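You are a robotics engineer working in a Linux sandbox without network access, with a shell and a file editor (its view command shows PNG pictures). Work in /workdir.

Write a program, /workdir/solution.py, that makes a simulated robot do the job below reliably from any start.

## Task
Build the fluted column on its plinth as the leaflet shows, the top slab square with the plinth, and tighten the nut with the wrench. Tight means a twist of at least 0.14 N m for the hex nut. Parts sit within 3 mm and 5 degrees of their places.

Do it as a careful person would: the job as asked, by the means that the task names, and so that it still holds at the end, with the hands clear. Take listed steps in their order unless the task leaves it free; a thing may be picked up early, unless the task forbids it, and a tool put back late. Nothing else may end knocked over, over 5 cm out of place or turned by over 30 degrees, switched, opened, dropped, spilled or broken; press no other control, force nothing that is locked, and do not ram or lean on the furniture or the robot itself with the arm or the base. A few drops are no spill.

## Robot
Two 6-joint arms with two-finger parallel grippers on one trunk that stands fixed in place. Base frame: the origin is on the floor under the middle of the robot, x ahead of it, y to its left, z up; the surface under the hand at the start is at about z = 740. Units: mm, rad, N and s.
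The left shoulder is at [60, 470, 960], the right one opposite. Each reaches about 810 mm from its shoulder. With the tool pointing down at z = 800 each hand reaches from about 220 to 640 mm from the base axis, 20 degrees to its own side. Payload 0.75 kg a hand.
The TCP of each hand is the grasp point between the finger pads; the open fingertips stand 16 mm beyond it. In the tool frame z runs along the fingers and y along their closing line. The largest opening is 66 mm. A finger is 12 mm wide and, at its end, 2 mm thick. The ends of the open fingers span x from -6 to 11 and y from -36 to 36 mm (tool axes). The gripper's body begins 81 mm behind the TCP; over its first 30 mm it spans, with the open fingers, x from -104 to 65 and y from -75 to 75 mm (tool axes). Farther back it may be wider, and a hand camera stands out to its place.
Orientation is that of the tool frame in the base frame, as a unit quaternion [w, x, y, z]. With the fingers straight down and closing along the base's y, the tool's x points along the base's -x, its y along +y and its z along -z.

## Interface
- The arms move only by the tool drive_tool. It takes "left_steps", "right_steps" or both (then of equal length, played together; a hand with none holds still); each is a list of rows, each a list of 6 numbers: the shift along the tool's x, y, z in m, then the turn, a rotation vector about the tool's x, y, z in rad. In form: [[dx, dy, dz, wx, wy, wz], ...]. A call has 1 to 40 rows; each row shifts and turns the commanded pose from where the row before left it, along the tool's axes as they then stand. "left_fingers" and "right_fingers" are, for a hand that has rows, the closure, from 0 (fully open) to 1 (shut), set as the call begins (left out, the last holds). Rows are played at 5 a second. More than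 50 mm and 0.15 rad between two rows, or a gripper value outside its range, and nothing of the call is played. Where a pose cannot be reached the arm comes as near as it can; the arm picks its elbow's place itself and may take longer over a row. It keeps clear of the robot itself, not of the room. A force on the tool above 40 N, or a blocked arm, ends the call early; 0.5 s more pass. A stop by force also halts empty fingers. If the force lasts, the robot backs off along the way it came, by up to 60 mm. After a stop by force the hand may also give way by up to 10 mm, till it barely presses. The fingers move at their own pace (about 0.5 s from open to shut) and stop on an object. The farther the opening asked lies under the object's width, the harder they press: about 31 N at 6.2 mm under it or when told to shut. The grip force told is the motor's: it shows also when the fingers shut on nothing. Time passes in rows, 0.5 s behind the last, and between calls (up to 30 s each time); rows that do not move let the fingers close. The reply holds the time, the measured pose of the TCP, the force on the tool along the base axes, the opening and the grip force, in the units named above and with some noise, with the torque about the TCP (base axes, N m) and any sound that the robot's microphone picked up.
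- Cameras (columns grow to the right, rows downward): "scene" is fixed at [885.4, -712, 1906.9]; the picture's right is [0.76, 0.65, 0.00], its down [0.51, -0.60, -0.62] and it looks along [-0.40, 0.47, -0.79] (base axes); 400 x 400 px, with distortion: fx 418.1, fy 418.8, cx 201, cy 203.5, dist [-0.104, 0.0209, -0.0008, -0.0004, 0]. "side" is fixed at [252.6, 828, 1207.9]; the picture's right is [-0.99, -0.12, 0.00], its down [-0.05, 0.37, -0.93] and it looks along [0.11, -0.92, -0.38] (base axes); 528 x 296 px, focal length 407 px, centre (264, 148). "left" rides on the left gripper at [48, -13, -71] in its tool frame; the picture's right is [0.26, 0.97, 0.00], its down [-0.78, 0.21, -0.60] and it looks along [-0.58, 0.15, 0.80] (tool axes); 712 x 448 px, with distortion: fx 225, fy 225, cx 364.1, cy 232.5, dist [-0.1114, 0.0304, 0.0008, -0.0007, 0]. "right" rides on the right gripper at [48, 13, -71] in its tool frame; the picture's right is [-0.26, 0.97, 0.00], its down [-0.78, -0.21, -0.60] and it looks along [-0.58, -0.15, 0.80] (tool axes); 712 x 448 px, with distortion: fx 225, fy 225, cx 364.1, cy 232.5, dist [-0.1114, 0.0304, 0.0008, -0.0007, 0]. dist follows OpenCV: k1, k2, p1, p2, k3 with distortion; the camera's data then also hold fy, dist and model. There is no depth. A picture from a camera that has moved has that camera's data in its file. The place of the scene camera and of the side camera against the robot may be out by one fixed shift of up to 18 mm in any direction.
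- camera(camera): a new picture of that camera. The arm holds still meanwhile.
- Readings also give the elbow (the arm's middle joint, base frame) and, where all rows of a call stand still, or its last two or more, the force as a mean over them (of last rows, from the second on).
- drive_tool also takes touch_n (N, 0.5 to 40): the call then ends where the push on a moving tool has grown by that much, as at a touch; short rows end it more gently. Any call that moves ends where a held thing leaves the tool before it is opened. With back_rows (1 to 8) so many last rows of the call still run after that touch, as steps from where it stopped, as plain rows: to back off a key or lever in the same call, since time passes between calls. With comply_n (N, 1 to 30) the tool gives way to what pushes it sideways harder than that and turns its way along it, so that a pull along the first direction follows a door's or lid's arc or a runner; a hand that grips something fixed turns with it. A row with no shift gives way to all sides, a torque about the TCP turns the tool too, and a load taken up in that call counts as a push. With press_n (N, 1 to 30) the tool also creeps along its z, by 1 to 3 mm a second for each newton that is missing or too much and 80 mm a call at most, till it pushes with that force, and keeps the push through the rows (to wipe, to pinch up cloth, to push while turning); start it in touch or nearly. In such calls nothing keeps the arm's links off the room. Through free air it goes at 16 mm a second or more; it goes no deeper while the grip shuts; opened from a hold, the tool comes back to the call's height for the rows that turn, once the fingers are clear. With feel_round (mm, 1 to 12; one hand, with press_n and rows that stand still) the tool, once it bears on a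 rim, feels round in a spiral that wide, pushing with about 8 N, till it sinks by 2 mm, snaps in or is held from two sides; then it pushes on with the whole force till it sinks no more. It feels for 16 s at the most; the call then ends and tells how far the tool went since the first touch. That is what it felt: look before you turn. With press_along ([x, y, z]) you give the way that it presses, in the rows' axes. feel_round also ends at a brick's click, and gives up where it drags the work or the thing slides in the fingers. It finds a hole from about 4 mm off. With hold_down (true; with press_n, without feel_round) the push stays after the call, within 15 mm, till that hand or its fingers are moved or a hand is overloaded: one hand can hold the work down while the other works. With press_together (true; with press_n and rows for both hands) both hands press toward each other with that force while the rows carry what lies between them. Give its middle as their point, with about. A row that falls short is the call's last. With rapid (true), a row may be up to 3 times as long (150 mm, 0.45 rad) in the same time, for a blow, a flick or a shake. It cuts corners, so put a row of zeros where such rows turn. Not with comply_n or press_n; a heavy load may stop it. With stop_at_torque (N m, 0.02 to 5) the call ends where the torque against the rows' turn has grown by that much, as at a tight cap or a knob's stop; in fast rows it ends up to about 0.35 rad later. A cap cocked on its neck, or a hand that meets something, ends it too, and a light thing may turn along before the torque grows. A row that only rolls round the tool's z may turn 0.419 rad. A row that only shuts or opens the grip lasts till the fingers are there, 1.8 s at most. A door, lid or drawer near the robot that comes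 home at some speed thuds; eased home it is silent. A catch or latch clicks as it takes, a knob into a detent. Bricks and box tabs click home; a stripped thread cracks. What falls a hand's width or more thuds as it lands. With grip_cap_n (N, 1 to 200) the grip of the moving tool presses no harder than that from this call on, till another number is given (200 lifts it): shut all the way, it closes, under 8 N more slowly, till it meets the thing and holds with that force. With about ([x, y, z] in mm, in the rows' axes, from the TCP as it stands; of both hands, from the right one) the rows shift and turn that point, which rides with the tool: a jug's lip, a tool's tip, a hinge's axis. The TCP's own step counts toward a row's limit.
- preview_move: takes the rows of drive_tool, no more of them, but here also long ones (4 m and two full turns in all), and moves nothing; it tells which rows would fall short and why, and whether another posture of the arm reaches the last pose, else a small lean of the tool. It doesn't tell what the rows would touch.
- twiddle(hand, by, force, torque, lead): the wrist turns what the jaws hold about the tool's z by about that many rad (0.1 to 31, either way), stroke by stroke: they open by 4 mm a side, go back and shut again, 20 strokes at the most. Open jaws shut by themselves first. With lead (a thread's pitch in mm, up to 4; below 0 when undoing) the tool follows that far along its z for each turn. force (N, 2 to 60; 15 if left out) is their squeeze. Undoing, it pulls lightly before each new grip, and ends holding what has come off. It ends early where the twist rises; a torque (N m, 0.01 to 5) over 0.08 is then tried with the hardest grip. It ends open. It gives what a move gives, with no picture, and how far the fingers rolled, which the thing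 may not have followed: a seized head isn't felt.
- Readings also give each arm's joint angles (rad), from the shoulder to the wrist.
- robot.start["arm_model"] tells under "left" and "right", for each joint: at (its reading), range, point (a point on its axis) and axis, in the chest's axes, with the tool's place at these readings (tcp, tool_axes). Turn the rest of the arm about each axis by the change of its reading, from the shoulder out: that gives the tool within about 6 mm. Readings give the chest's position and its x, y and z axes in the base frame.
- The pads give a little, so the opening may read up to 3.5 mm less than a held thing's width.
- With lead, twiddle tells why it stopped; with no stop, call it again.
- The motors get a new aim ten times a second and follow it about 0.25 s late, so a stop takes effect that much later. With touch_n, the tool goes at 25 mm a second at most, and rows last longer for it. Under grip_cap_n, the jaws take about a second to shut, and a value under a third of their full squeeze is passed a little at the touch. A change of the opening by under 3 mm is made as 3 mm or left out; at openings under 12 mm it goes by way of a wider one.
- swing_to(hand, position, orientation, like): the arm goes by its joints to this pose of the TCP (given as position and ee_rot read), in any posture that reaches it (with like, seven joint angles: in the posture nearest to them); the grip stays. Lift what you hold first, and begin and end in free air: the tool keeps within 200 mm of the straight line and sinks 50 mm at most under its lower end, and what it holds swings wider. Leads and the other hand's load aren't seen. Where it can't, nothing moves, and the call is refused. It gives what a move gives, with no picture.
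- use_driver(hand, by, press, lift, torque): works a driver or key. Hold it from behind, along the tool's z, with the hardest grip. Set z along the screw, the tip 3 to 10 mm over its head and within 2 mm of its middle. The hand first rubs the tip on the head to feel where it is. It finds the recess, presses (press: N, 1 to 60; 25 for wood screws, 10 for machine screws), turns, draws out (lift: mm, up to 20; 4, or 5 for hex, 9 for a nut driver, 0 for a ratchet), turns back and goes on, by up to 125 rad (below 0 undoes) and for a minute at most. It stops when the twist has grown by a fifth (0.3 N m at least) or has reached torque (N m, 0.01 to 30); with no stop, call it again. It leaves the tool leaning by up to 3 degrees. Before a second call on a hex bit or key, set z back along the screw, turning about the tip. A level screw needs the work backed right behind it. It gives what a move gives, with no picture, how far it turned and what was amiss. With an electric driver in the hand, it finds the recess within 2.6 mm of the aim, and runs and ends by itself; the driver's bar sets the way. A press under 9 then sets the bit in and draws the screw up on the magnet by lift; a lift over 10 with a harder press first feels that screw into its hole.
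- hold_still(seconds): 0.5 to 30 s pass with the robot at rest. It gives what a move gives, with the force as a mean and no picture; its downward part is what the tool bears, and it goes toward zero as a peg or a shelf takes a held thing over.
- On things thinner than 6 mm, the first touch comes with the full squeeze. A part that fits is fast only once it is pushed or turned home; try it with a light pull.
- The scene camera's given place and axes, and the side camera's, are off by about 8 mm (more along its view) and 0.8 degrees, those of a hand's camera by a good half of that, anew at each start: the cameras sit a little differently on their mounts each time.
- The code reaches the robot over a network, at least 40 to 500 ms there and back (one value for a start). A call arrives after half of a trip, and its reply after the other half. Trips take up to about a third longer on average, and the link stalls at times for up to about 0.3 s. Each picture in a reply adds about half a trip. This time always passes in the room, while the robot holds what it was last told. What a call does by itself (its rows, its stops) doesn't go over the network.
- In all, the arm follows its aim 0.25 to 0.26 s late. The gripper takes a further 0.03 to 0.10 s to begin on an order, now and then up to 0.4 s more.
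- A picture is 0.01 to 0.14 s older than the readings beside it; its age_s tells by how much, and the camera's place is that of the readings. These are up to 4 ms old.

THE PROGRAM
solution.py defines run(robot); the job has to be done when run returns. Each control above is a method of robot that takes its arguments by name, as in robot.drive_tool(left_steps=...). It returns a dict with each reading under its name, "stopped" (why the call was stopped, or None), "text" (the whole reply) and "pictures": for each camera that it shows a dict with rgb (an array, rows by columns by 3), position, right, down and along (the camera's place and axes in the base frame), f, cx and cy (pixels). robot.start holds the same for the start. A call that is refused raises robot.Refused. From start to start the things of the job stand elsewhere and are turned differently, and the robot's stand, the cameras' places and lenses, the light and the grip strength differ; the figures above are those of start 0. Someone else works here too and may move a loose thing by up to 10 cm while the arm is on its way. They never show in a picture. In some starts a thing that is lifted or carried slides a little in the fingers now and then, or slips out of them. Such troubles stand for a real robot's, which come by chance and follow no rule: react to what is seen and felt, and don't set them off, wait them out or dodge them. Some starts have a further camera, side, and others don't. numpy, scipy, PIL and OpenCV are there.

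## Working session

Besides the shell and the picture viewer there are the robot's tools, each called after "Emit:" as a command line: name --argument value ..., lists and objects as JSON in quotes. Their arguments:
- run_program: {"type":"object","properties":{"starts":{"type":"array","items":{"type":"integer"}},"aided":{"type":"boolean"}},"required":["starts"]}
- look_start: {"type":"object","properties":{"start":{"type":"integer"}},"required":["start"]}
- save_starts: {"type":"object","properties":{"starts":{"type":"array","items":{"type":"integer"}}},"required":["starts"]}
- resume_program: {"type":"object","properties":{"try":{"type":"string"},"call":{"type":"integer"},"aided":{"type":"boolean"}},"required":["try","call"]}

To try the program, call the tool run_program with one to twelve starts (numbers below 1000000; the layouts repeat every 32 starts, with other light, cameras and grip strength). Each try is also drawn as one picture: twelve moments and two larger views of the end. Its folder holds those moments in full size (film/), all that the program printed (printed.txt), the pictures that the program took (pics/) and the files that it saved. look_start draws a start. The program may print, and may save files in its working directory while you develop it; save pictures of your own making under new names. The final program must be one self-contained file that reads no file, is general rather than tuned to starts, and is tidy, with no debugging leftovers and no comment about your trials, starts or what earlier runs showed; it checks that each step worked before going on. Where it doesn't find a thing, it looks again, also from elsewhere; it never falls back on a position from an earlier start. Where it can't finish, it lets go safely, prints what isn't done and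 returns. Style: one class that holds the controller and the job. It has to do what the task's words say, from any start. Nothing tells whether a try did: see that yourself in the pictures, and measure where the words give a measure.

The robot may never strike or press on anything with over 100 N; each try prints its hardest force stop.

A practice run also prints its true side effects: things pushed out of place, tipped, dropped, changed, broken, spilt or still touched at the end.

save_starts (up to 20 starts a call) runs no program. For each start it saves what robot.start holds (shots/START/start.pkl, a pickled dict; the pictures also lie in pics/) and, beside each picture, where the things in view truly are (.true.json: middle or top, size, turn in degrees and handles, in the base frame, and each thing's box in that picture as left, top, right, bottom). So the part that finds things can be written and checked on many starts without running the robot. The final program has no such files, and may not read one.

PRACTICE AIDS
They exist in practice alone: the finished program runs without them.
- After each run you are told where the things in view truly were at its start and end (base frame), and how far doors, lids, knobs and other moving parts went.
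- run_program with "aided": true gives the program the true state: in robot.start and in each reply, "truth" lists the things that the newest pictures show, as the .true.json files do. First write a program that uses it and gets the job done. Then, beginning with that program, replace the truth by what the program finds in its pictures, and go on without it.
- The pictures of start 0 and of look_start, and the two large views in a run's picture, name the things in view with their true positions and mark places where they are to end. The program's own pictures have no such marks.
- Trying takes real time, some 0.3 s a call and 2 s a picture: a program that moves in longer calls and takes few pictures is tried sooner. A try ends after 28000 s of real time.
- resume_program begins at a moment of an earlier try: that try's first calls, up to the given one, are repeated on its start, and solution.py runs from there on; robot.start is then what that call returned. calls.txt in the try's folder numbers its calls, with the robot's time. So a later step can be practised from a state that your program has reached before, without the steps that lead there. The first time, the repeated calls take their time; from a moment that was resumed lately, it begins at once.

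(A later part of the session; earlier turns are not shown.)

```bash
cd /workdir && cat src/30_parts.py && cat src/15_hand.py && cat devlog.py x16.py
```

```text
# ---------------------------------------------------------------- the parts

@functools.lru_cache(maxsize=None)
def hand_mesh(width):
    return make_mesh(*[loft(finger_sections(width, side)) for side in (-1, 1)], block(-24, 24, -75, 75, -110, -75),
                     block(-35, 35, -35, 35, -220, -110))


def placed(part, pose):
    return apply(pose, part[0]), part[1]


def bulge(reach, radius):
    return [(reach - radius * (1 - np.cos(a)), radius * (1 + np.sin(a))) for a in np.linspace(-np.pi / 2, np.pi / 2, 9)]


STAVE_LENGTH, COLLAR, STAVE_HALF = 162.0, 125.3, 6.3
SHAFT_OUTLINE = np.array([(0, 11.4), (0, -11.4), (9.7, -15.6), (11.3, -10.6), (12.3, -5.3), (12.6, 0), (12.3, 5.3),
                          (11.3, 10.6), (9.7, 15.6)]) - [STAVE_HALF, 0]
TENON_OUTLINE = np.array([(0, 11.4), (0, -11.4), (7, -14.4), (8.45, -9.8), (9.35, -4.9), (9.65, 0), (9.35, 4.9),
                          (8.45, 9.8), (7, 14.4)]) - [STAVE_HALF, 0]
PLINTH_TOP, STEP_TOP, BOSS_TOP, ROD_TOP, SLOT_RADIUS = 24.0, 28.0, 47.0, 210.0, 35.3
TENON_TOP, COLLAR_TOP = STEP_TOP + STAVE_LENGTH, STEP_TOP + COLLAR
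NUT_HEIGHT, NUT_HALF, PITCH, HEAD_HEIGHT = 6.5, 6.5, 1.25, 5.8
HANDLE = rot_z(deg(166.2)) @ shift(y=2.9)
ROUND = 16
BOARD_TOP, RAIL_TOP, PEG_TOP, RAILS, PEG = 5.0, 17.0, 18.5, (-20, 60), shift(25, -75)


def spanner_mesh():
    """The origin is where the nut sits in the open jaw, whose mouth faces along x."""
    outer = [(8.8, 7.5), (7.2, 10.5), (2.9, 13.1), (-3.3, 13.9), (-9.5, 12.2), (-15, 5.8), (-16.5, -3), (-12.5, -10.8),
             (-6.3, -14.8), (0.4, -14.7), (5.8, -11.9), (9.4, -7.6)]
    inner = [(9, 6.6), (6, 6.6), (2, 6.6), (-2, 6.6), (-4.8, 6.6), (-7.9, 2.8), (-7.9, -2.8), (-5.2, -6.6), (-3, -6.6),
             (1, -6.6), (6, -6.6), (9.4, -6.6)]
    head = loft([[(*i, 0), (*i, HEAD_HEIGHT), (*o, HEAD_HEIGHT), (*o, 0)] for i, o in zip(inner, outer)])
    handle = loft([[(x, -w, 2.2), (x, w, 2.2), (x, w, 4.6), (x, -w, 4.6)] for x, w in ((15, 9), (33, 6.9), (142, 5.6))])
    eye = turned([(6.7, 1), (10.2, 1), (10.2, 7.4), (6.7, 7.4)], count=20)
    return make_mesh(head, placed(handle, HANDLE), placed(eye, HANDLE @ shift(151.8)))


def plinth_mesh():
    corner = 1 / np.cos(np.pi / 8)
    boss = turned([(28.4 * corner, STEP_TOP), (28.4 * corner, 42), (26.2 * corner, BOSS_TOP - 0.3)], False, 8, np.pi / 8)
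    rod = turned([(3.7, BOSS_TOP), (3.7, 192.9), (4, 193), (4, ROD_TOP - 1), (3, ROD_TOP)], False, 16)
    strips = [placed(block(60.5, 74.7, -52, 52, 1, 15.2), rot_z(k * np.pi / 2)) for k in range(4)]
    return make_mesh(block(-60.2, 60.2, -60.2, 60.2, 1, PLINTH_TOP), turned([(41.2, PLINTH_TOP), (41.2, STEP_TOP)], False),
                     boss, rod, *strips)


def grasps(point, closing, width, steepest, cost=0.0, beyond=0.0, lowest=None, on=shift()):
    """Holds with the fingertips at this point, the tool leaning about the closing line.

    Their lower corner goes no deeper than the level lowest, which is the point's unless given.  All is in the axes of on."""
    holds = []
    for lean, flip in itertools.product(deg(np.arange(-steepest, steepest + 1, 10)), (-1, 1)):
        steep, rise = min(abs(lean), 1.4), max(TIP_HALF * abs(np.sin(lean)) - (0 if lowest is None else point[2] - lowest), 0)
        tip = frame(point, -UP, np.multiply(closing, flip)) @ shift(z=-rise) @ rot_y(lean) @ shift(z=beyond * abs(np.sin(lean)))
        holds.append(Record(tool=on @ tip @ shift(*-TIP), width=width, lean=lean, cost=cost + 0.6 * steep ** 2 + 0.8 * np.clip(lean - 0.3, 0, 1.1)))
    return holds


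def tug(width, lowest_tip, steepest, on, skew=0.0):
    """Holds for dragging a lying part.  Fingers that come askew open wider, and swing the part into line as they close."""
    opening = (width + 2 * TIP_HALF * abs(np.sin(skew))) / np.cos(skew)
    return Record(swing=on @ rot_z(skew) @ inv(on),
                  grasps=grasps((0, 0, lowest_tip), (0, 1, 0), opening, steepest, 3 * abs(skew), on=on @ rot_z(skew)))


def ring_kind(name, mesh, inner, outer, height, level, lowest, rounding=None, turns=ROUND):
    rim = circle((inner + outer) / 2, 20)
    balls = np.c_[at_height(rim, height / 2), np.full(20, np.hypot(outer - inner, height) / 2)]
    body = solid(shift(z=height / 2), (outer, outer, height / 2), outer if rounding is None else rounding, outer - inner)
    holds = [hold for rise, cost in ((0, 0), (3.5, 4))
             for hold in grasps(((inner + outer) / 2, 0, level + rise), (1, 0, 0), outer - inner, 50, cost, lowest=lowest + rise)]
    return Record(name=name, mesh=mesh, solids=[body], balls=balls, height=height, turns=turns, inner=inner, outer=outer, grasps=holds)


def stave_grasps():
    """By the tenon's faces; by its edges, also askew; and by the shaft's edges from the front or the back."""
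    holds = grasps((-1.5, 0, 152), (1, 0, 0), 9.6, 70) + grasps((0.7, 0, 152), (0, 1, 0), 28.8, 130, cost=2.5, beyond=3.5)
    for skew in deg([-20, 20]):
        askew = grasps((0, 0, 0), (0, 1, 0), 27.0, 80, cost=4.5, beyond=8.0, on=shift(0.7, 0, 152) @ rot_z(skew))
        holds += [hold for hold in askew if abs(hold.lean) > 0.8]
    for (face, depth), (along, cost) in itertools.product(((-1, 4.0), (1, 5.4)), ((81, 2.0), (22, 3.5))):
        holds += grasps((0, 0, -depth), (0, 1, 0), 31.2, 40, cost, on=shift(z=along) @ rot_y(-face * np.pi / 2))
    return holds


# turns: in how many ways a part can lie turned about its z and look the same.
BASE_RING = ring_kind("base ring", make_mesh(turned([(42.3, 0), *bulge(57.8, 7.7), (49.2, 15.5), (49.2, 19.6), (42.3, 19.6)])),
                      42.3, 57.8, 20.0, 4.0, 2.0)
NECK_RING = ring_kind("neck ring", make_mesh(turned([(39.4, 0), *bulge(49.4, 4.7), (39.4, 9.4)])), 39.4, 49.4, 10.0, 2.5, 1.8)
FLARED_RING = ring_kind("flared ring", make_mesh(turned([(39.3, 0), (45.5, 0), (55, 13.5), (55, 15.8), (39.3, 15.8)])),
                        39.3, 55.0, 16.0, 9.0, 7.0)
SLAB = ring_kind("top slab", make_mesh(pierced(circle(57.2 * np.sqrt(2), 4, -np.pi / 4), 39.3, 14, 12)),
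                 39.3, 57.2, 14.0, 6.0, 5.0, rounding=0.0, turns=4)
SLAB.balls = np.vstack([SLAB.balls, np.c_[circle(66, 4, np.pi / 4), [7] * 4, [16] * 4]])
SLAB_TOP = COLLAR_TOP + NECK_RING.height + FLARED_RING.height + SLAB.height
STAVE = Record(
    name="stave", height=STAVE_LENGTH, turns=1,
    mesh=make_mesh(loft([at_height(SHAFT_OUTLINE, 0), at_height(SHAFT_OUTLINE, COLLAR),
                         at_height(TENON_OUTLINE, COLLAR + 0.2), at_height(TENON_OUTLINE, STAVE_LENGTH)])),
    solids=[solid(shift(z=COLLAR / 2), (STAVE_HALF, 14.8, COLLAR / 2), 3), solid(shift(-1.5, 0, 143.6), (4.8, 12.8, 18.4), 1)],
    balls=np.array([(0, y, z, 9) for y in (-7, 7) for z in np.linspace(8, 154, 8)], float),
    grasps=stave_grasps(),
    tugs=[tug(31.2, -depth, 60, shift(z=along) @ rot_y(-face * np.pi / 2), skew)
          for face, depth in ((-1, 4.0), (1, 5.4)) for along in (15, 62, 110) for skew in deg([0, -40, 40])])
STRAP_TOP = SLAB_TOP + 5
STRAP = Record(
    name="strap", height=5.0, turns=2, mesh=make_mesh(pierced([(52, -14), (52, 14), (-52, 14), (-52, -14)], 4.3, 4.8, 4)),
    solids=[solid(shift(z=2.5), (52, 14, 2.5))],
    balls=np.array([(x, y, 2.5, 7.5) for x in np.linspace(-45, 45, 6) for y in (-7, 7)]),
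    grasps=[hold for x in (0, -14, 14) for hold in grasps((x, 0, 0.6), (0, 1, 0), 28.0, 50, abs(x) / 7)],
    tugs=[tug(28.0, 0.6, 50, shift(x)) for x in (36, 47)]
    + [tug(28.0, 0.6, 50, shift(x), skew) for x in (0, 15, 30, 45) for skew in deg([-50, -35, 35, 50])])
NUT = Record(
    name="nut", height=NUT_HEIGHT, turns=6, solids=[solid(shift(z=3.2), (7, 7, 3.2), 7)], balls=np.array([(0, 0, 3.2, 7.0)]),
    mesh=make_mesh(pierced(circle(NUT_HALF / np.cos(np.pi / 6), 6, -np.pi / 6), 4, NUT_HEIGHT - 0.2, 4)),
    grasps=grasps((0, 0, 1.0), (1, 0, 0), 2 * NUT_HALF, 50),
    tugs=[Record(swing=shift(), grasps=grasps((x, 0, 2.0), (0, 1, 0), 15.0, 80, x, lowest=0)) for x in (0, 2.5)])
SPANNER = Record(
    name="spanner", height=HEAD_HEIGHT, turns=1, mesh=spanner_mesh(),
    solids=[solid(shift(-3.5, 0, 3), (13.5, 14.5, 3), 13), solid(HANDLE @ shift(88, 0, 3.5), (74, 7, 3))],
    balls=np.c_[apply(HANDLE, [(x, 0, 3.5) for x in np.linspace(0, 152, 9)]), [15, 10, 8, 8, 8, 8, 8, 8, 11]],
    grasps=[hold for x, cost in ((75, 0), (95, 0.7)) for hold in grasps(apply(HANDLE, (x, 0, 0.3)), HANDLE[:3, 1], 12.5, 50, cost)])
PLINTH = Record(
    name="plinth", turns=4, height=PLINTH_TOP, mesh=plinth_mesh(),
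    solids=[solid(shift(z=7.5), (75, 52, 7.5)), solid(shift(z=7.5), (52, 75, 7.5)), solid(shift(z=12), (60, 60, PLINTH_TOP - 12)),
            solid(shift(z=BOSS_TOP / 2), (27.8, 27.8, BOSS_TOP / 2), 22), solid(shift(z=ROD_TOP / 2), (4, 4, ROD_TOP / 2), 4)])
BOARD = Record(
    name="tool board", turns=1, height=BOARD_TOP,
    mesh=make_mesh(block(-45, 45, -100, 100, 1, BOARD_TOP), *[block(-42.5, 42.5, y - 5, y + 5, BOARD_TOP, RAIL_TOP) for y in RAILS],
                   placed(turned([(4.7, BOARD_TOP), (4.7, PEG_TOP), (2.2, PEG_TOP), (2.2, 23)], False, 12), PEG)),
    solids=[solid(shift(), (45, 100, BOARD_TOP)), solid(PEG, (4.7, 4.7, PEG_TOP), 4.7), solid(PEG, (2.2, 2.2, 23), 2.2),
            *[solid(shift(y=y), (42.5, 5, RAIL_TOP)) for y in RAILS]])
RACK = Record(name="rack", turns=2, height=30.0, mesh=make_mesh(block(-125, 125, -60, 60, 1, 30)), solids=[solid(shift(), (126, 61, 30))])
LEAFLET = Record(
    name="leaflet", turns=2, height=0.0,
    mesh=make_mesh(loft([at_height([(-x, -210), (x, -210), (x, 210), (-x, 210)], z) for x, z in ((96, 1), (1, 265))])),
    solids=[solid(shift(side * (53 - half), 0, 132) @ rot_y(-side * 0.345) @ shift(z=length - 143), (half, 214, length))
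            for side in (-1, 1) for half, length in ((7, 143), (30, 95))])
SHAFT, CAPITAL = solid(shift(z=TENON_TOP / 2), (43, 43, TENON_TOP / 2), 43), solid(shift(z=SLAB_TOP - 12), (58, 58, 18))
LEAFLET_ORDER = [PLINTH, BASE_RING, STAVE, NECK_RING, FLARED_RING, SLAB, STRAP, NUT]
TOP_RINGS = LEAFLET_ORDER[3:6]
# Tightening drags the top of the column round a little, so slab and strap are laid this far ahead.
DRAG = deg(2.0)
# A part's place on the plinth, and how far off it may seem when it is seated: along x, y and z (mm), tilt and turn (degrees).
SEATS = {BASE_RING.name: (shift(z=PLINTH_TOP), [2.2, 2.2, 1.3, 1.05, 12]),
         STAVE.name: (shift(SLOT_RADIUS, 0, STEP_TOP), [3, 5.5, 8, 2.5, 8]),
         NECK_RING.name: (shift(z=COLLAR_TOP), [3, 3, 3, 3.5, 12]),
         FLARED_RING.name: (shift(z=COLLAR_TOP + NECK_RING.height), [3, 3, 3, 3.5, 12]),
         SLAB.name: (shift(z=SLAB_TOP - SLAB.height) @ rot_z(DRAG), [3, 3, 3, 3, 4.5]),
         STRAP.name: (shift(z=SLAB_TOP) @ rot_z(np.pi / 2 + DRAG), [3.5, 3.5, 4, 4, 3]),
         NUT.name: (shift(z=ROD_TOP - 4.7), [2.5, 2.5, 3, 12, 31])}
TABLE_TOP, ROBOT_STAND = solid(shift(450, 0, -50), (900, 1100, 50)), solid(shift(-50, 0, 801), (228, 620, 31))
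UNSEEN = Record(solids=[solid(shift(450, 0, 850), (900, 1100, 110)), solid(shift(800, 0, 850), (230, 1100, 165))])


# ---------------------------------------------------------------- the gripper's shape

OPEN = 66.0
TIP = np.array([3.3, 0.0, 16.0])
TIP_HALF = 5.8
# Sections of a finger: z, least and greatest x, inner and outer y beyond half the opening.
FINGER = np.array([(-75, -24, 24, 7.5, 27), (-55, -27, 29, 7.5, 27), (-45, -24, 29, 6.3, 25), (-33, -20.5, 21, 5, 22),
                   (16, -2.5, 9.1, 0.2, 1.6)])


def finger_sections(width, side):
    sections = []
    for z, x0, x1, inner, outer in FINGER:
        y0, y1 = sorted((side * (width / 2 + inner), side * (width / 2 + outer)))
        sections.append([(x0, y0, z), (x1, y0, z), (x1, y1, z), (x0, y1, z)])
    return sections


def finger_balls():
    balls = []
    for z, count in (15, 3), (10, 3), (2, 3), (-7, 3), (-19, 3), (-35, 3), (-58, 3):
        x0, x1, inner, outer = (np.interp(z, FINGER[:, 0], column) for column in FINGER.T[1:])
        radius = (outer - inner) * 0.58
        balls += [(x, (inner + outer) / 2, z, radius) for x in np.linspace(x0 + 0.8 * radius, x1 - 0.8 * radius, count)]
    return np.array(balls)


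FINGER_BALLS = finger_balls()
BODY_BALLS = np.array([(x, y, -93, 22) for x in (-11, 11) for y in (-60, -30, 0, 30, 60)]
                      + [(0, y, -128, 38) for y in (-20, 20)] + [(0, 0, -165, 40), (50, -13, -78, 15),
                                                                 (-48, 0, -122, 30), (-82, 0, -118, 34)], float)


def hand_balls(hand, width):
    """Balls (x, y, z and radius, in tool axes) that cover the gripper at this opening."""
    finger = FINGER_BALLS + [0, width / 2, 0, 0]
    return np.vstack([finger, finger * [1, -1, 1, 1], BODY_BALLS * [1, SIDE[hand], 1, 1]])

import pickle,time,traceback
np.set_printoptions(precision=2,suppress=True,linewidth=170)
class OutOfTime(BaseException): pass
class Counted:
    cap=1e9
    def __init__(s,robot,n=0): s._r=robot;s.n=n;s.start=robot.start;s.Refused=robot.Refused;s.truth=robot.start.get('truth');s.t=robot.start.get('t',0);s.seen={t['name']:t for t in s.truth or []}
    def __getattr__(s,k):
        f=getattr(s._r,k)
        def g(**a):
            if s.t>s.cap: raise OutOfTime()
            s.n+=1;o=f(**a);s.t=o.get('t',s.t)
            if o.get('stopped') or any('out of reach' in k or 'fall short' in k for k in o): print('   !! call',s.n,k,o.get('stopped'),[k_+': '+str(o[k_])[:150] for k_ in o if 'reach' in k_ or 'short' in k_])
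            for k_ in o:
                if 'sound' in k_ or 'heard' in k_: print('   ~~ call',s.n,k_,o[k_])
            if 'truth' in o and o.get('pictures'):
                s.truth=o['truth']
                for t in s.truth: s.seen[t['name']]=t
            return o
        return g
def pack(views): return [{k:x for k,x in v.__dict__.items() if k not in('tones','clear')} for v in views]

import glob
KIND={'fluted stave':STAVE,'base ring':BASE_RING,'thin neck ring':NECK_RING,'flared ring':FLARED_RING,'square top slab':SLAB,'steel strap':STRAP,'hex nut':NUT,'spanner':SPANNER,'column plinth':PLINTH}
LEAF={0:(607,-260,-7),4:(740,-200,0),38:(700,-275,1),45:(660,-85,5),52:(620,-270,3),63:(700,-140,-3)}
def truth_pose(t):
    k=KIND[t['name']];T=shift(*t['centre'][:2],t['foot_top_z'][0])@rot_z(deg(t['yaw']))
    if k is PLINTH: T=T@rot_z(np.pi/2)
    if k is SPANNER: T=T@shift(76.5,2,1)@rot_z(deg(13.8))
    if k is STAVE and t['tilt']>45: T=shift(*t['centre'])@rot_z(deg(t['yaw']))@rot_y(-np.pi/2)@shift(z=-81)
    return T
def fixtures_for(P,leaf=None):
    x,y,a=leaf or (P[0,3]+200,P[1,3]-220,0)
    return [Part(BOARD,P@shift(-155,30)),Part(RACK,P@shift(-30,240)),Part(LEAFLET,shift(x,y,P[2,3])@rot_z(deg(a))@shift(97))]
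KINDS={k.name:k for k in [*KIND.values(),BOARD,RACK,LEAFLET]};KINDS['unseen']=UNSEEN;UNSEEN.name='unseen'
class _P(pickle.Pickler):
    def persistent_id(s,o): return o.name if isinstance(o,Record) and any(o is k for k in KINDS.values()) else None
class _U(pickle.Unpickler):
    def persistent_load(s,n): return KINDS[n]
def _mk(cls,d):
    o=cls.__new__(cls);o.__dict__.update(d);return o
def save(b,name=None,**extra):
    d={k:v for k,v in b.__dict__.items() if k not in('robot','reply','parts','held','plinth','lost','fixtures','survey') and not callable(v)}
    for k in 'parts','lost','fixtures': d['_'+k]=[dict(p.__dict__) for p in getattr(b,k)]
    d['_held']={h:b.parts.index(p) if p else None for h,p in b.held.items()};d['_stand']=dict(STAND)
    d['_survey']=b.survey and dict(b.survey.__dict__,views=[],layers={},inland=b.survey.inland.astype(np.float16))
    d['_reply']={k:v for k,v in b.reply.items() if k!='pictures'};d['_n']=b.robot.n;d['_extra']=extra
    _P(open(name or 'ck_%d.pkl'%b.robot.n,'wb')).dump(d)
def load(robot,path):
    d=_U(open(path,'rb')).load();n=d.pop('_n');r=Counted(robot,n) if robot else None;b=ColumnBuilder.__new__(ColumnBuilder);b.robot=r
    for k in 'parts','lost','fixtures': setattr(b,k,[_mk(Part,p) for p in d.pop('_'+k)])
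    b.held={h:None if i is None else b.parts[i] for h,i in d.pop('_held').items()};STAND.update(d.pop('_stand'))
    S=d.pop('_survey');b.survey=S and _mk(Survey,dict(S,inland=S['inland'].astype(float)))
    b.plinth=next((p for p in b.parts if p.kind is PLINTH),None);b.reply=d.pop('_reply');b.extra=d.pop('_extra');b.__dict__.update(d);return b
def six(T): return pose_twist(T)*[1,1,1,57.3,57.3,57.3]
def spy(name,after=None,before=None):
    f=getattr(ColumnBuilder,name)
    def g(b,*a,**k):
        pre=before(b,*a,**k) if before else None
        o=f(b,*a,**k)
        if after:
            m=after(b,o,pre,*a,**k)
            if m is not None: print('%4d %5.0fs %-7s'%(b.robot.n,b.robot.t,name),m,flush=True)
        return o
    setattr(ColumnBuilder,name,g)
SHOTS=[]
def _shot(b,o,pre,*a,**k):
    SHOTS.append(dict(n=b.robot.n,local=b.local,view={k:x for k,x in o.__dict__.items() if k not in('tones','clear','rgb')},errors=b.errors,truth=b.robot.truth,
                      parts=[(p.kind.name,p.pose,p.in_hand,[h for h in SIDE if b.held[h] is p],p.fitted) for p in b.parts]))
def true_near(b,part):
    c=apply(inv(b.G)@part.pose,part.kind.mesh.middle);L=[t for t in b.robot.truth or [] if KIND.get(t['name']) is part.kind]
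    if not L: return ''
    t=min(L,key=lambda t:np.linalg.norm(t['centre']-c));return 'TRUE c%s yaw %s tilt %s'%(np.array(t['centre'])-c,t['yaw'],t['tilt'])
TRACK=[]
def _pl_before(b,hand,commands,rest=0,**k): return b.read_joints(hand),b.command[hand].copy(),b.robot.t
def _pl_after(b,o,pre,hand,commands,rest=0,**k):
    TRACK.append(dict(n=b.robot.n,hand=hand,q0=pre[0],c0=pre[1],t0=pre[2],t=b.robot.t,commands=np.array(commands),rest=rest,q=b.read_joints(hand),ok=o,opt=k,aim=b.__dict__.get('_aim'),held=b.held[hand] and b.held[hand].kind.name,F=b.reply[hand+'_contact_force'],M=b.reply[hand+'_wrist_torque'],w=b.width(hand)));b._aim=None
def _tr_before(b,hand,path,*a,**k): b._aim=path[-1]-b.errors[hand][:6]
def dump_track(): pickle.dump(TRACK,open('track.pkl','wb'));pickle.dump(SHOTS,open('shots.pkl','wb'))
def to_file():
    import builtins
    f=open('log.txt','w');globals()['print']=lambda *a,**k:builtins.print(*a,file=f,flush=True)
def spies():
    to_file()
    spy('picture',_shot);spy('play',_pl_after,_pl_before);spy('track',None,_tr_before)
    spy('take',lambda b,o,pre,p,c,**k:'%s %s w%.1f lean %.0f cost %.1f width %.1f at %s'%(p.kind.name,c.hand,c.grasp.width,np.degrees(c.grasp.lean),c.cost,b.width(c.hand),p.pose[:3,3].round()))
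    spy('check',lambda b,o,pre,p,*a,**k:'%s score %.2f n%d moved %s'%(p.kind.name,o.score,o.count,six(inv(pre)@o.pose).round(1)),lambda b,p,*a,**k:p.pose)
    spy('gauge',lambda b,o,pre,h,*a,**k:'score %.2f n%d doubt %s moved %s local %s'%(o.score,o.count,o.doubt[:3].round(1),six(inv(pre)@o.pose).round(1),(apply(b.local,b.tool(h)[:3,3])-b.tool(h)[:3,3]).round(1)),lambda b,h,*a,**k:b.held[h].in_hand)
    spy('guide',lambda b,o,pre,h,P,*a,**k:'z%.1f calls %d off %s F%s'%(P[-1][2,3]-b.plinth.pose[2,3],b.robot.n-pre,(-o*[1,1,1,57.3,57.3,57.3]).round(1),np.round(b.reply[h+'_contact_force'])),lambda b,*a,**k:b.robot.n)
    spy('spot_nut',lambda b,o,pre,p,v:'z%.2f behind %.0f %s'%(p.pose[2,3]-b.plinth.pose[2,3]-STRAP_TOP,np.degrees(o),tr(b,NUT)))
    spy('twist_felt',lambda b,o,pre,h:'%.2f turned %.0f off %s w%.1f'%(o,np.degrees(b.turned),six(inv(b.on_plinth(STRAP_TOP))@b.load_pose(h)).round(1),b.width(h)))
    spy('plan_strokes',lambda b,o,pre,p:'%s lean %.0f sweep %.0f cost %.1f'%(o.hand,np.degrees(o.grasp.lean),np.degrees(o.sweep),o.cost))
    spy('let_go',lambda b,o,pre,h,P,*a:'off %s %s'%(six(inv(P)@pre.pose).round(1),true_rel(b,pre)),lambda b,h,*a:b.held[h])
def true_rel(b,part):
    c=apply(inv(b.G)@part.pose,part.kind.mesh.middle);L=[t for t in b.robot.truth or [] if KIND.get(t['name']) is part.kind]
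    if not L: return ''
    t=min(L,key=lambda t:np.linalg.norm(t['centre']-c));P=apply(inv(b.G),b.plinth.pose[:3,3]);d=np.array(t['centre'])-P.round()
    return 'TRUE %s r%.1f az%.0f yaw %s tilt %s'%(d,np.hypot(*d[:2]),np.degrees(np.arctan2(d[1],d[0])),t['yaw'],t['tilt'])

def tr(b,kind):
    L=[t for t in b.robot.truth or [] if KIND.get(t['name']) is kind]
    if not L: return 'unseen'
    t=L[0];P=apply(inv(b.G),b.plinth.pose[:3,3]).round();return 'T%s y%s t%s'%(np.array(t['centre'])-P,t['yaw'],t['tilt'])
def fm(b,h,A):
    F=np.array(b.reply.get(h+'_mean force',b.reply[h+'_contact_force']),float);M=np.array(b.reply[h+'_wrist_torque'],float);r=(b.tool(h)[:3,3]-A[:3,3])/1000
    return 'F%s tz%.2f w%.1f g%.1f'%(F.round(0),(M+np.cross(r,F))[2],b.width(h),b.reply[h+'_finger_force'])

def stock_text(b):
    out=[]
    for p in b.loose():
        c=apply(p.pose,p.kind.mesh.middle);out.append('%s%s%s'%(p.kind.name[:6],c.round().astype(int).tolist(),'' if is_level(p.pose) else '/'))
    return 'fitted %d missing %s | %s'%(len(b.column()),[k.name for k in KIND.values() if b.missing(k)],' '.join(out))
def _workplace(b,o,pre):
    t=b.robot.seen.get('column plinth');b.G=np.eye(4)
    if t: b.G=b.plinth.pose@inv(min(alike(PLINTH,truth_pose(t)),key=lambda T:abs(heading(T))))
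    return 'plinth %s G %s fixtures %s'%(b.plinth.pose[:3,3].round(1),(b.plinth.pose[:3,3]-apply(inv(b.G),b.plinth.pose[:3,3])).round(1),[(f.kind.name,f.pose[:2,3].round().tolist()) for f in b.fixtures])
def _adv(b):
    save(b);dump_track();print('---- %4d %5.0fs cpu %.0f  next: %s%s'%(b.robot.n,b.robot.t,time.process_time(),[w for w,_,_ in b.steps_left()][:1],' (in doubt)'*b.in_doubt))
def job_spies():
    spies()
    spy('find_workplace',_workplace);spy('advance',None,_adv);spy('take_stock',lambda b,o,pre,v:'%d views '%len(v)+stock_text(b))
    spy('inspect_nut',lambda b,o,pre,p:'score %.2f n%d tilt %.0f z %.1f %s'%(o.score,o.count,np.degrees(np.arccos(min(1,p.pose[2,2]))),p.pose[2,3]-b.table,true_near(b,p)))
    spy('tug_clear',lambda b,o,pre,p:p.kind.name);spy('set_aside',lambda b,o,pre,g:'%s %s'%([p.kind.name for p in g],o));spy('free_hand',lambda b,o,pre,h:h)
    def note(b,kind,fits):
        if len(fits)==1 and hasattr(fits[0],'likeness') and b.plinth and b.off_axis(fits[0].pose)<45 and len(b.column())>1: print('     still_there',kind.name,'score %.2f n%d likeness %.2f'%(fits[0].score,fits[0].count,fits[0].likeness))
    ColumnBuilder.note=note
def guarded(b,f):
    try: f()
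    except OutOfTime: print('OUT OF TIME')
    except Exception: print(traceback.format_exc())
    dump_track();import resource,builtins
    m='END calls %d t %.0f cpu %.0f rss %d left %s'%(b.robot.n,b.robot.t,time.process_time(),resource.getrusage(resource.RUSAGE_SELF).ru_maxrss//1000,list(dict.fromkeys(w for w,_,_ in b.steps_left()))[:2]);print(m);builtins.print(m)
OVER=(465,40)

def overtighten(b):
    """goes on pulling to learn where the thread gives"""
    pull=ColumnBuilder.pull_spanner
    def state(b,hand):
        b.picture(hand);print('   OVER turned %.0f'%np.degrees(b.turned),'slab',tr(b,SLAB),'strap',tr(b,STRAP),'nut',tr(b,NUT),'plinth',tr(b,PLINTH))
    def more(b,hand,axis,start,stop):
        if not b.__dict__.get('over'): start=pull(b,hand,axis,start,stop)
        if b.tight or b.__dict__.get('over'):
            print('OVER from here');tool=inv(b.held[hand].in_hand);b.tight=False;b.over=True;state(b,hand)
            for k in range(30):
                if start-deg(5)<stop-0.01: return start
                b.swivel(hand,b.local@axis,tool,start,start-deg(5),step=deg(2),rest=2);start-=deg(5);b.turned+=deg(5)
                heard='crack' in b.reply['text'];twist=b.twist_felt(hand)
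                if k%3==2 or heard: state(b,hand)
                if heard: print('CRACK',b.reply['text'][-300:])
                if heard or twist>0.9 or b.turned>deg(200): break
            b.tight=True
        return start
    ColumnBuilder.pull_spanner=more
def run(robot):
    r=Counted(robot);r.cap=2200;b=ColumnBuilder(r);b.G=np.eye(4);job_spies();print(os.getcwd())
    if any(abs(t['centre'][0]-OVER[0])+abs(t['centre'][1]-OVER[1])<2 for t in r.truth or [] if t['name']=='column plinth'): overtighten(b)
    guarded(b,b.build)
```

```bash
cd /workdir && cat src/25_mesh.py | sed -n 95,211p && sed -n 1,203p src/20_plan.py
```

```text
        keep[keep] = ~hidden_by(other, place, view.eye, world[keep])
    edge, share, points, world, pixels = edge[keep], share[keep], points[keep], world[keep], pixels[keep]
    along = unit(view.project(world + 0.5 * unit(stop - start)[edge] @ pose[:3, :3].T) - pixels)
    across = along[:, ::-1] * [1, -1]
    outward = view.project(world + 0.5 * mesh.normals[mesh.sides[edge]].sum(1) @ pose[:3, :3].T) - pixels
    across *= np.where((across * outward).sum(1) < 0, -1, 1)[:, None]
    return Record(points=points, pixels=pixels, across=across, outline=outline[edge], edge=edge, share=share)


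def sample(image, pixels):
    flat = np.ascontiguousarray(pixels.reshape(-1, 2), np.float32)
    padded = np.resize(flat, (-(-len(flat) // 512), 512, 2)) if len(flat) else np.zeros((1, 1, 2), np.float32)
    values = cv2.remap(image, padded, None, cv2.INTER_LINEAR, borderMode=cv2.BORDER_REPLICATE)
    return values.reshape(-1, *image.shape[2:])[:len(flat)].reshape(pixels.shape[:-1] + image.shape[2:])


def edge_profiles(view, edges, reach):
    """Strength (0 to 1) of the picture's edges across each point, every half pixel out to reach."""
    offsets = np.arange(-reach - 1, reach + 1.25, 0.5)
    along = edges.across[:, ::-1] * [1, -1]
    lines = edges.pixels[:, None] + edges.across[:, None] * offsets[:, None]
    colour = sum(sample(view.tones, lines + along[:, None] * step) for step in (-1.3, 0, 1.3)) / 3
    change = np.linalg.norm(colour[:, 4:] - colour[:, :-4], axis=2)
    return offsets[2:-2], change


def edge_candidates(view, edges, reach, count=4):
    """For each point the places (pixels across) and weights of the few clearest edges near it."""
    offsets, change = edge_profiles(view, edges, reach)
    left, middle, right = change[:, :-2], change[:, 1:-1], change[:, 2:]
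    peaks = np.where((middle > left) & (middle >= right), middle, 0)
    places = offsets[1:-1] + 0.25 * (right - left) / np.maximum(2 * middle - left - right, 1e-6) * (peaks > 0)
    best = np.argsort(-peaks, axis=1)[:, :count]
    strength = np.take_along_axis(peaks, best, 1) ** 2
    return np.take_along_axis(places, best, 1), strength / (strength + CLEAR_EDGE ** 2)


CLEAR_EDGE = 0.09


def nearest_edges(places, weights, predicted, spread):
    """Soft choice among each point's candidates: the miss in pixels and how much it counts."""
    miss = places - predicted[:, None]
    belief = weights * np.exp(-0.5 * (miss / spread) ** 2)
    total = belief.sum(1)
    return (belief * miss).sum(1) / (total + 1e-9), total / (total + 0.25), belief.max(1)


def fit_pose(mesh, pose, views, spread, reaches=(6, 3), blockers=(), spacing=4.0, carrier=None):
    """Moves the mesh until its edges lie on the pictures' edges.

    spread: how far (mm, rad, in the mesh's own axes) the pose may be off, or a matrix of six such ways.
    With a carrier, the pose is in that hand's axes.
    The score (0 to 1) is the share of its visible edges that the pictures bear out; support also counts how many they are."""
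    spread, spacing = np.diag(spread) if np.ndim(spread) == 1 else spread, min(spacing, mesh.radius / 5)
    change, score, normal, count = np.zeros(6), 0.0, np.eye(6), 0
    for reach in reaches:
        slopes, places, weights = [], [], []
        for view in views:
            here = (view.tools[carrier] if carrier else np.eye(4)) @ pose @ twist_pose(spread @ change)
            other = OTHER[view.hand]
            edges = visible_edges(view, mesh, here, spacing, [*blockers, (hand_mesh(round(view.widths[other])), view.tools[other])])
            if len(edges.points):
                moved = [view.project(apply(here, edges.points + 0.2 * axis)) - edges.pixels for axis in np.eye(3)]
                slope = np.einsum("knj,nj->nk", moved, edges.across) / 0.2
                slopes.append(np.c_[slope, np.cross(edges.points, slope)] @ spread)
                found = edge_candidates(view, edges, reach)
                places.append(found[0])
                weights.append(found[1])
        if not slopes:
            break
        slope, places, weights, step = np.vstack(slopes), np.vstack(places), np.vstack(weights), np.zeros(6)
        for width in np.geomspace(reach * 0.55, max(0.7, reach * 0.2), 7):
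            miss, counts, _ = nearest_edges(places, weights, slope @ step, width)
            weighted = slope.T * counts / (2.0 * width ** 2 + 1)
            normal = weighted @ slope + np.eye(6)
            step += np.linalg.solve(normal, weighted @ miss - change - step)
        change += step
        score, count = nearest_edges(places, weights, slope @ step, 0.9)[2].mean(), len(slope)
    return Record(pose=pose @ twist_pose(spread @ change), score=score, count=count, support=(score - 0.2) * count,
                  doubt=np.sqrt(np.diag(spread @ np.linalg.inv(normal) @ spread.T)))


def spread_about(pivot, spread):
    """The matrix for fit_pose of a spread that is given in the axes of pivot, a pose in the mesh's own."""
    R, arm = pivot[:3, :3], np.cross(pivot[:3, 3], pivot[:3, :3].T).T
    return np.block([[R, arm], [np.zeros((3, 3)), R]]) * spread


def joined(things, pose):
    """One mesh, in the axes of this pose, of several (mesh, pose)."""
    return make_mesh(*[(apply(inv(pose) @ place, mesh.points), mesh.triangles) for mesh, place in things])


def best_fit(mesh, poses, views, spread, blockers=(), carrier=None):
    """The best of the fits that start from these poses."""
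    rough = [fit_pose(mesh, pose, views, spread, (12, 6, 3), blockers, 7.0, carrier) for pose in poses]
    return fit_pose(mesh, max(rough, key=lambda fit: fit.support).pose, views, spread, (4, 3), blockers, 4.0, carrier)


def fit_on_level(mesh, pose, views, across, up, tilt, yaw, reaches, blockers=(), spacing=4.0):
    """fit_pose with a spread in level axes about the mesh's middle."""
    pivot = inv(pose) @ shift(*apply(pose, mesh.middle))
    return fit_pose(mesh, pose, views, spread_about(pivot, [across, across, up, tilt, tilt, yaw]), reaches, blockers, spacing)


def levelled(mesh, pose, floor):
    """The nearest pose at which one of the mesh's axes is upright and its origin's level, or else its lowest point, is on the floor."""
    axis = np.abs(pose[2, :3]).argmax()
    T, lean = pose.copy(), np.cross(pose[:3, axis] * np.sign(pose[2, axis]), UP)
    T[:3, :3] = Rotation.from_rotvec(unit(lean) * np.arcsin(np.linalg.norm(lean))).as_matrix() @ pose[:3, :3]
    T[:3, 3] += apply(pose, mesh.middle) - apply(T, mesh.middle)
    return shift(z=floor - min(apply(T, mesh.points)[:, 2].min(), T[2, 3])) @ T


def is_level(pose):
    return np.abs(pose[2, :3]).max() > 0.9997


# ---------------------------------------------------------------- room for the arms

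def solid(pose, half, rounding=0.0, wall=None):
    """An obstacle: a box with rounded upright edges; with wall, only a shell that thick about its sides."""
    return Record(pose=pose, half=np.array(half, float), rounding=rounding, wall=wall)


def moved(solids, pose):
    return [solid(pose @ s.pose, s.half, s.rounding, s.wall) for s in solids]


def distance_to(thing, points):
    local = np.abs((points - thing.pose[:3, 3]) @ thing.pose[:3, :3])
    dx, dy = local[..., 0] - thing.half[0] + thing.rounding, local[..., 1] - thing.half[1] + thing.rounding
    side = np.hypot(np.maximum(dx, 0), np.maximum(dy, 0)) + np.minimum(np.maximum(dx, dy), 0) - thing.rounding
    if thing.wall is not None:
        side = np.abs(side + thing.wall / 2) - thing.wall / 2
    dz = local[..., 2] - thing.half[2]
    return np.hypot(np.maximum(side, 0), np.maximum(dz, 0)) + np.minimum(np.maximum(side, dz), 0)


def clearances(points, radii, solids, far):
    """How far each ball is from the nearest solid, far at most."""
    flat, radii = points.reshape(-1, 3), np.broadcast_to(radii, points.shape[:-1]).ravel()
    least, x, y, z = np.full(len(flat), float(far)), *flat.T.copy()
    reach = radii + far
    for thing in solids:
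        middle, half = thing.pose[:3, 3], np.abs(thing.pose[:3, :3]) @ thing.half
        near = np.nonzero((z - reach < middle[2] + half[2]) & (np.abs(x - middle[0]) < half[0] + reach)
                          & (np.abs(y - middle[1]) < half[1] + reach))[0]
        if len(near):
            least[near] = np.minimum(least[near], distance_to(thing, flat[near]) - radii[near])
    return least.reshape(points.shape[:-1])


def batch_frames(hand, Q):
    """Elbow, wrist and tool axes for many sets of joint angles."""
    s = SIDE[hand]
    upper = STAND[hand][:3, :3] @ turns(2, -s * Q[:, 0]) @ turns(1, Q[:, 1])
    elbow = STAND[hand][:3, 3] + upper @ [ELBOW_OFFSET, 0, UPPER_ARM]
    fore = upper @ turns(1, Q[:, 2])
    wrist = elbow + FOREARM * fore[:, :, 2]
    return elbow, wrist, fore @ turns(2, -s * Q[:, 3]) @ turns(1, Q[:, 4]) @ turns(2, -s * Q[:, 5])


ARM_SHARES = np.array([0.0, 0.2, 0.35, 0.5, 0.62, 0.74, 0.87, 1.0])
ARM_RADII = np.array([45.0, 35, 35, 38, 42, 42, 42, 42])


def body_points(hand, Q, balls):
    """Centres (one set for each row of Q) and radii of the balls on the tool and along the forearm."""
    elbow, wrist, R = batch_frames(hand, np.atleast_2d(Q))
    tool = wrist[:, None] + (balls[:, :3] + [0, 0, HAND]) @ R.transpose(0, 2, 1)
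    arm = elbow[:, None] + (wrist - elbow)[:, None] * ARM_SHARES[:, None]
    return np.concatenate([tool, arm], 1), np.r_[balls[:, 3], ARM_RADII]


def arm_solids(hand, q, width):
    """An arm at these joint angles, as an obstacle for the other."""
    _, upper, elbow, _, _, tool = arm_frames(hand, q)
    return ([solid(upper @ shift(20, 0, 150), (60, 45, 190), 20), solid(elbow @ shift(z=150), (45, 45, 195), 30)]
            + moved([solid(shift(z=-150), (40, 45, 50), 25), solid(shift(z=-92), (30, 78, 20)),
                     solid(shift(-20, 0, -108), (88, 26, 42)), solid(shift(z=-50), (28, width / 2 + 27, 25)),
                     solid(shift(2, 0, -5), (15, width / 2 + 14, 21))], tool))


class Room:
    """What one arm, with its load, has to keep clear of."""

    def __init__(self, hand, balls, solids):
        self.hand, self.balls = hand, balls
        self.solids = solids + [solid(shift(*SHOULDER[hand] - [0, 0, 60]), (75, 75, 110), 75)]

    def clearance(self, Q, far=45.0):
        """The least distance to anything, at most far, for each set of joint angles."""
        return clearances(*body_points(self.hand, Q, self.balls), self.solids, far).min(1)

    def path(self, start, goal, rng, margin):
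        """Waypoints from start to goal; the margin kept dwindles to what the ends have. None if none is found."""
        ends = np.array([start, goal])
        end_points, end_room = body_points(self.hand, ends, self.balls)[0], self.clearance(ends) - 1.0

        def is_free(a, b):
            Q = np.linspace(a, b, int(np.abs(b - a) @ JOINT_LEVERS / 14) + 2)
            for part in (Q[2::4], Q[0::4], Q[1::2]):
                if len(part):
                    points, radii = body_points(self.hand, part, self.balls)
                    gone = np.linalg.norm(points[:, None] - end_points, axis=3)
                    wanted = np.minimum((end_room[:, None] + 0.2 * np.maximum(gone - 12, 0)).min(1), margin)
                    if (clearances(points, radii, self.solids, margin + 1) < wanted).any():
                        return False
            return (Q[:, 2] - Q[:, 1] < max(MOST_FOLDED, (ends[:, 2] - ends[:, 1]).max() + 0.01)).all()

        if is_free(start, goal):
            return [start, goal]
        trees = [[(start, None)], [(goal, None)]]
        low = np.maximum(ends.min(0) - [0.4, 0.9, 0.7, 0.7, 0.7, 0.5], JOINT_LOW + 0.1)
        high = np.minimum(ends.max(0) + [0.4, 0.2, 0.5, 0.7, 0.7, 0.5], JOINT_HIGH - 0.1)
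        low[2], low[4] = max(low[2], 0.45), max(low[4], 0.3)

        def grow(tree, target, stride):
            parent = int(np.argmin(np.abs(np.array([q for q, _ in tree]) - target) @ JOINT_LEVERS))
            q = tree[parent][0]
            step = q + (target - q) * min(1.0, stride / (np.abs(target - q) @ JOINT_LEVERS + 1e-6))
            if not is_free(q, step):
                return False
            tree.append((step, parent))
            return True

        for tree in trees:
            for lift in [0, -0.15, 0.1, 0, 0, 0], [0, -0.4, 0.2, 0, 0, 0], [0, -0.4, 0.55, 0, 0, 0]:
                grow(tree, np.clip(tree[0][0] + lift, low, high), 1e6)
        for attempt in range(500):
            tree, other = trees[attempt % 2], trees[1 - attempt % 2]
            if ((attempt < 2 or grow(tree, rng.uniform(low, high), rng.choice([60, 200, 600])))
                    and grow(other, tree[-1][0], 1e6)):
                halves = []
                for branch in trees:
                    node, half = len(branch) - 1, []
                    while node is not None:
                        half.append(branch[node][0])
                        node = branch[node][1]
                    halves.append(half)
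                return shorten(halves[0][::-1] + halves[1][1:], is_free, rng)
        return None


def shorten(path, is_free, rng):
    for attempt in range(16):
        k = 0
        while attempt % 5 == 0 and k < len(path) - 2:
            if is_free(path[k], path[k + 2]):
                del path[k + 1]
            else:
                k += 1
        if len(path) == 2:
            break
        k, share = rng.integers(1, len(path) - 1), rng.uniform(0.2, 0.8)
        corner = path[k] + (path[k - 1] * share + path[k + 1] * (1 - share) - path[k]) * rng.uniform(0.1, 0.6, 6)
        if is_free(path[k - 1], corner) and is_free(corner, path[k + 1]):
            path[k] = corner
    return path


BACK_OFF = 42.0


class Station:
    """One hand taking a part from a place, or bringing it there along a way; rates each grasp of the part."""

    def __init__(self, hand, kind, way, solids, play, extra=0.0):
        self.hand, self.kind, self.way, self.solids, self.play = hand, kind, way, solids, play
        tools = np.array(way) @ np.array([hold.tool for hold in kind.grasps])[:, None]
        self.Q = inverse(hand, np.concatenate([tools] + [tools[:, -1:] @ shift(z=-BACK_OFF * k / 3) for k in (1, 2, 3)], 1))
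        spare = ease_along(self.Q)
        stretch = 0.2 / np.sin(np.maximum(np.nan_to_num(self.Q[:, len(way) - 1, 2]) - 0.196, 0.1) / 2)
        self.bound = np.where(spare > 0.01, 0.25 / (np.abs(spare) + 0.03) + stretch, np.inf) + extra
        self.costs = {}

    def cost(self, k):
        if k not in self.costs:
            balls = hand_balls(self.hand, self.kind.grasps[k].width + 2 * self.play)
            balls[:, 3] += np.minimum(0.04 * (TIP[2] - balls[:, 2]), 6)
            room = Room(self.hand, balls, self.solids).clearance(self.Q[k], 12).min()
            self.costs[k] = self.bound[k] + 4 / (room + 0.5) if room > 0.3 else np.inf
        return self.costs[k]


def best_carry(takes, puts, patience=400):
    """The cheapest way to carry a part from one of these stations to one of those, in one grasp; None if none."""
    pairs = [(take, put) for take in takes for put in puts if take.hand == put.hand]
    if not pairs:
        return None
    own = np.array([hold.cost for hold in takes[0].kind.grasps])
    bounds = np.array([take.bound + put.bound + own for take, put in pairs])
    best = None
    for index in np.argsort(bounds, axis=None):
        pair, k = divmod(index, len(own))
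        if bounds[pair, k] + 0.7 >= (best.cost if best else np.inf) or patience < 0:
            break
        take, put = pairs[pair]
        patience -= (k not in take.costs) + (k not in put.costs)
        if take.cost(k) < np.inf and take.cost(k) + put.cost(k) + own[k] < (best.cost if best else np.inf):
            best = Record(cost=take.cost(k) + put.cost(k) + own[k], hand=take.hand, grasp=take.kind.grasps[k],
                          play=take.play, start=take.way[-1], lift=(take.way[0] - take.way[-1])[2, 3], way=put.way, staged=False)
    return best


def carry_costs(takes, choices):
    """The cost of the best carry to each of several lists of stations; a fixed high one where it takes two grasps."""
    carries = [best_carry(takes, puts, 60) for puts in choices]
    return [min(carry.cost, 12.0) if carry else 12.0 for carry in carries]


def cheapest(stations, count):
    """For each hand and grasp, the least cost among these stations."""
    costs = {hand: np.full(count, np.inf) for hand in SIDE}
    for station in stations:
        for k in np.nonzero(station.bound + 0.3 < costs[station.hand])[0]:
            costs[station.hand][k] = min(costs[station.hand][k], station.cost(k))
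    return costs
```

```bash
cd /workdir && cat lg.sh && ls -d */ | head -30 && for s in 149 143 138 135 140; do echo "== $s"; d=$(ls -d */016_start$s 2>/dev/null | head -1); grep -A60 "tighten the nut" $d/log.txt | grep -E "twist_felt|take |guide" | awk '{ if ($3=="twist_felt") printf "%s@%s ", $4,$6; else print "\n" $0 }' | cut -c1-260 | head -14; echo; done
```

```text
#!/bin/bash
# lg.sh run from to [pattern-to-drop]
sed -E 's/ +/ /g; s/\[ /[/g; s/\. / /g; s/\.\]/]/g; s/^ //' runs/$1/log.txt | awk -v a=$2 -v b=$3 '{n=($1=="----")?$2:(($1 ~ /^[0-9]+$/)?$1:n)} n>=a && n<=b' | grep -vE "${4:-XXXX}" | cut -c1-${W:-170}
pics/
runs/
shots/
src/
src_011/
src_014/
src_015a/
src_015b/
src_016a/
start0/
v/
== 149

 622  1222s take    spanner left w12.5 lean 0 cost 2.8 width 12.6 at [255.  76. 756.]

 628  1234s guide   z197.9 calls 2 off [ 0.6  0.2 -0.7  0.1 -0.   0.3] F[ 5. -9.  1.]

 630  1238s guide   z197.9 calls 2 off [-6.  -2.6  0.3 -0.2  0.3 -1.1] F[-8.  7. -2.]
0.00@0 0.02@0 0.01@0 0.03@0 0.10@5 0.12@10 0.09@15 0.06@20 0.13@25 0.14@30 0.19@35 0.18@40 0.14@45 0.15@50 0.23@55 0.27@60 0.22@65 
 653  1284s guide   z21.4 calls 1 off [-1.  -0.1  0.9  0.1  0.1 -0.3] F[ 1. -1.  2.]

 654  1286s guide   z15.4 calls 1 off [ 0.3 -0.7  2.5  0.1 -0.2 -0.4] F[-2.  2.  5.]

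== 143

1182  1886s take    spanner left w12.5 lean -20 cost 5.2 width 12.6 at [291. -41. 753.]

1190  1897s guide   z198.0 calls 2 off [-0.6 -0.5 -0.  -0.2  0.2  0.5] F[-7. 10. -2.]

1192  1901s guide   z198.0 calls 2 off [-0.2 -1.6 -1.2 -0.3  0.3 -0.1] F[-7.  9. -3.]
0.00@0 0.04@0 0.03@5 0.05@10 0.03@15 0.03@20 0.07@25 0.02@30 0.02@30 
1208  1929s guide   z198.0 calls 4 off [-0.2 -0.1  0.2 -0.1  0.1 -0.3] F[-5.  8. -1.]

1209  1932s guide   z198.0 calls 1 off [ 0.2  0.6 -0.  -0.1  0.2  0.2] F[-8. 13. -2.]
0.09@30 0.05@35 0.16@40 0.14@45 0.16@50 0.17@55 0.18@60 0.20@65 0.19@70 0.24@75 0.27@80 
1228  1966s guide   z21.0 calls 3 off [-0.2 -1.6 -0.4  0.1  0.2 -0.2] F[ 1. -3.  2.]

1229  1968s guide   z15.0 calls 1 off [ 0.5 -0.5  0.3  0.2 -0.4 -0.2] F[ 1. -1.  4.]

== 138

 747  1604s take    spanner left w12.5 lean -10 cost 3.6 width 12.5 at [287.  13. 756.]

 760  1630s guide   z198.7 calls 4 off [-0.1  0.3  0.8  0.2 -0.  -0.2] F[ 6. -8. -1.]

 762  1634s guide   z198.7 calls 2 off [-0.2 -0.3 -0.1 -0.1  0.5  0. ] F[ 2. -4. -2.]
0.06@0 0.06@5 0.09@10 0.10@15 0.08@20 0.08@25 0.09@30 0.00@35 0.01@35 0.11@35 0.07@40 0.09@45 0.04@50 0.05@55 0.15@60 
 784  1681s guide   z198.7 calls 1 off [-0.3  0.6 -0.3  0.   0.1 -0.1] F[-7.  9. -2.]

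 785  1684s guide   z198.7 calls 1 off [-0.4  0.4 -0.6  0.1  0.2  0. ] F[-9.  9. -3.]
0.05@65 0.25@70 0.23@75 0.23@85 0.30@90 0.33@95 0.29@100 0.34@105 0.36@110 0.40@115 0.42@120 0.45@125 0.44@130 
 814  1736s guide   z198.7 calls 6 off [-0.3 -0.3  0.3 -0.3 -0.  -0.2] F[-3.  2.  0.]

 816  1741s guide   z198.7 calls 2 off [-1.1  0.3 -1.6  0.3  0.6 -0.3] F[ 0. -1. -4.]

== 135

 725  1204s take    spanner left w12.5 lean -10 cost 3.9 width 12.5 at [235. -38. 753.]

 734  1217s guide   z198.1 calls 5 off [-1.1  0.2 -0.9 -0.   0.2 -0.3] F[ 3. -8. -3.]

 736  1221s guide   z198.1 calls 2 off [-5.4 -1.8  1.8 -0.1  0.3 -0.4] F[-9. 11. -2.]
0.05@0 0.10@5 0.11@10 0.07@15 0.09@20 0.04@25 -0.03@30 -0.04@30 -0.02@30 -0.09@30 -0.09@30 -0.20@30 -0.13@30 -0.12@30 -0.13@30 -0.13@30 -0.15@30 -0.19@30 -0.18@30 -0.21@30 -0.18@30 
 766  1275s guide   z198.1 calls 3 off [ 0.9  0.3  0.4  0.4  0.1 -0.7] F[-3.  5. -1.]

 768  1279s guide   z198.1 calls 2 off [-1.1  0.8  2.8 -0.   0.2  0.4] F[-6.  8.  1.]
0.07@30 0.03@35 -0.04@40 -0.09@40 -0.02@40 -0.04@40 -0.03@40 0.03@40 0.00@40 -0.03@40 -0.04@40 -0.01@40 -0.02@40 
 792  1318s guide   z198.1 calls 5 off [-0.1 -0.4  0.   0.  -0.1 -0.2] F[-4.  7. -3.]

 794  1322s guide   z198.1 calls 2 off [-3.  -1.5  2.8 -0.1  0.4 -0.1] F[-7.  8.  3.]

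== 140

 582  1221s take    spanner left w12.5 lean 0 cost 2.8 width 12.6 at [240.  64. 757.]

 593  1240s guide   z198.6 calls 7 off [ 1.  -0.1 -1.  -0.2 -0.   0.1] F[ 3. -4. -3.]

 595  1244s guide   z198.6 calls 2 off [-0.2 -0.3  0.2  0.2 -0.2 -0.3] F[ 3. -3. -4.]
0.00@0 -0.01@0 -0.02@0 -0.01@0 -0.04@0 -0.02@0 -0.03@0 -0.00@0 0.00@0 -0.03@0 -0.03@0 -0.04@0 -0.04@0 -0.05@0 -0.02@0 -0.06@0 -0.00@0 -0.07@0 -0.03@0 -0.02@0 -0.00@0 
 622  1301s guide   z198.6 calls 3 off [ 0.3  0.4  0.2  0.   0.6 -0. ] F[ 3. -4. -4.]

 623  1304s guide   z198.6 calls 1 off [-0.4  0.1 -1.4  0.2  0.3 -0.1] F[-6.  6. -2.]
-0.01@0 -0.05@0 -0.02@0 -0.05@0 -0.05@0 -0.03@0 -0.05@0 -0.05@0 -0.04@0 -0.04@0 -0.03@0 -0.06@0 -0.03@0 
 641  1343s guide   z198.6 calls 2 off [ 1.  -0.4 -0.2  0.2 -0.1  0. ] F[ 1. -1. -4.]

 643  1348s guide   z198.6 calls 2 off [-0.4  0.3 -1.4 -0.2  0.3 -0.1] F[-5.  5. -3.]
```

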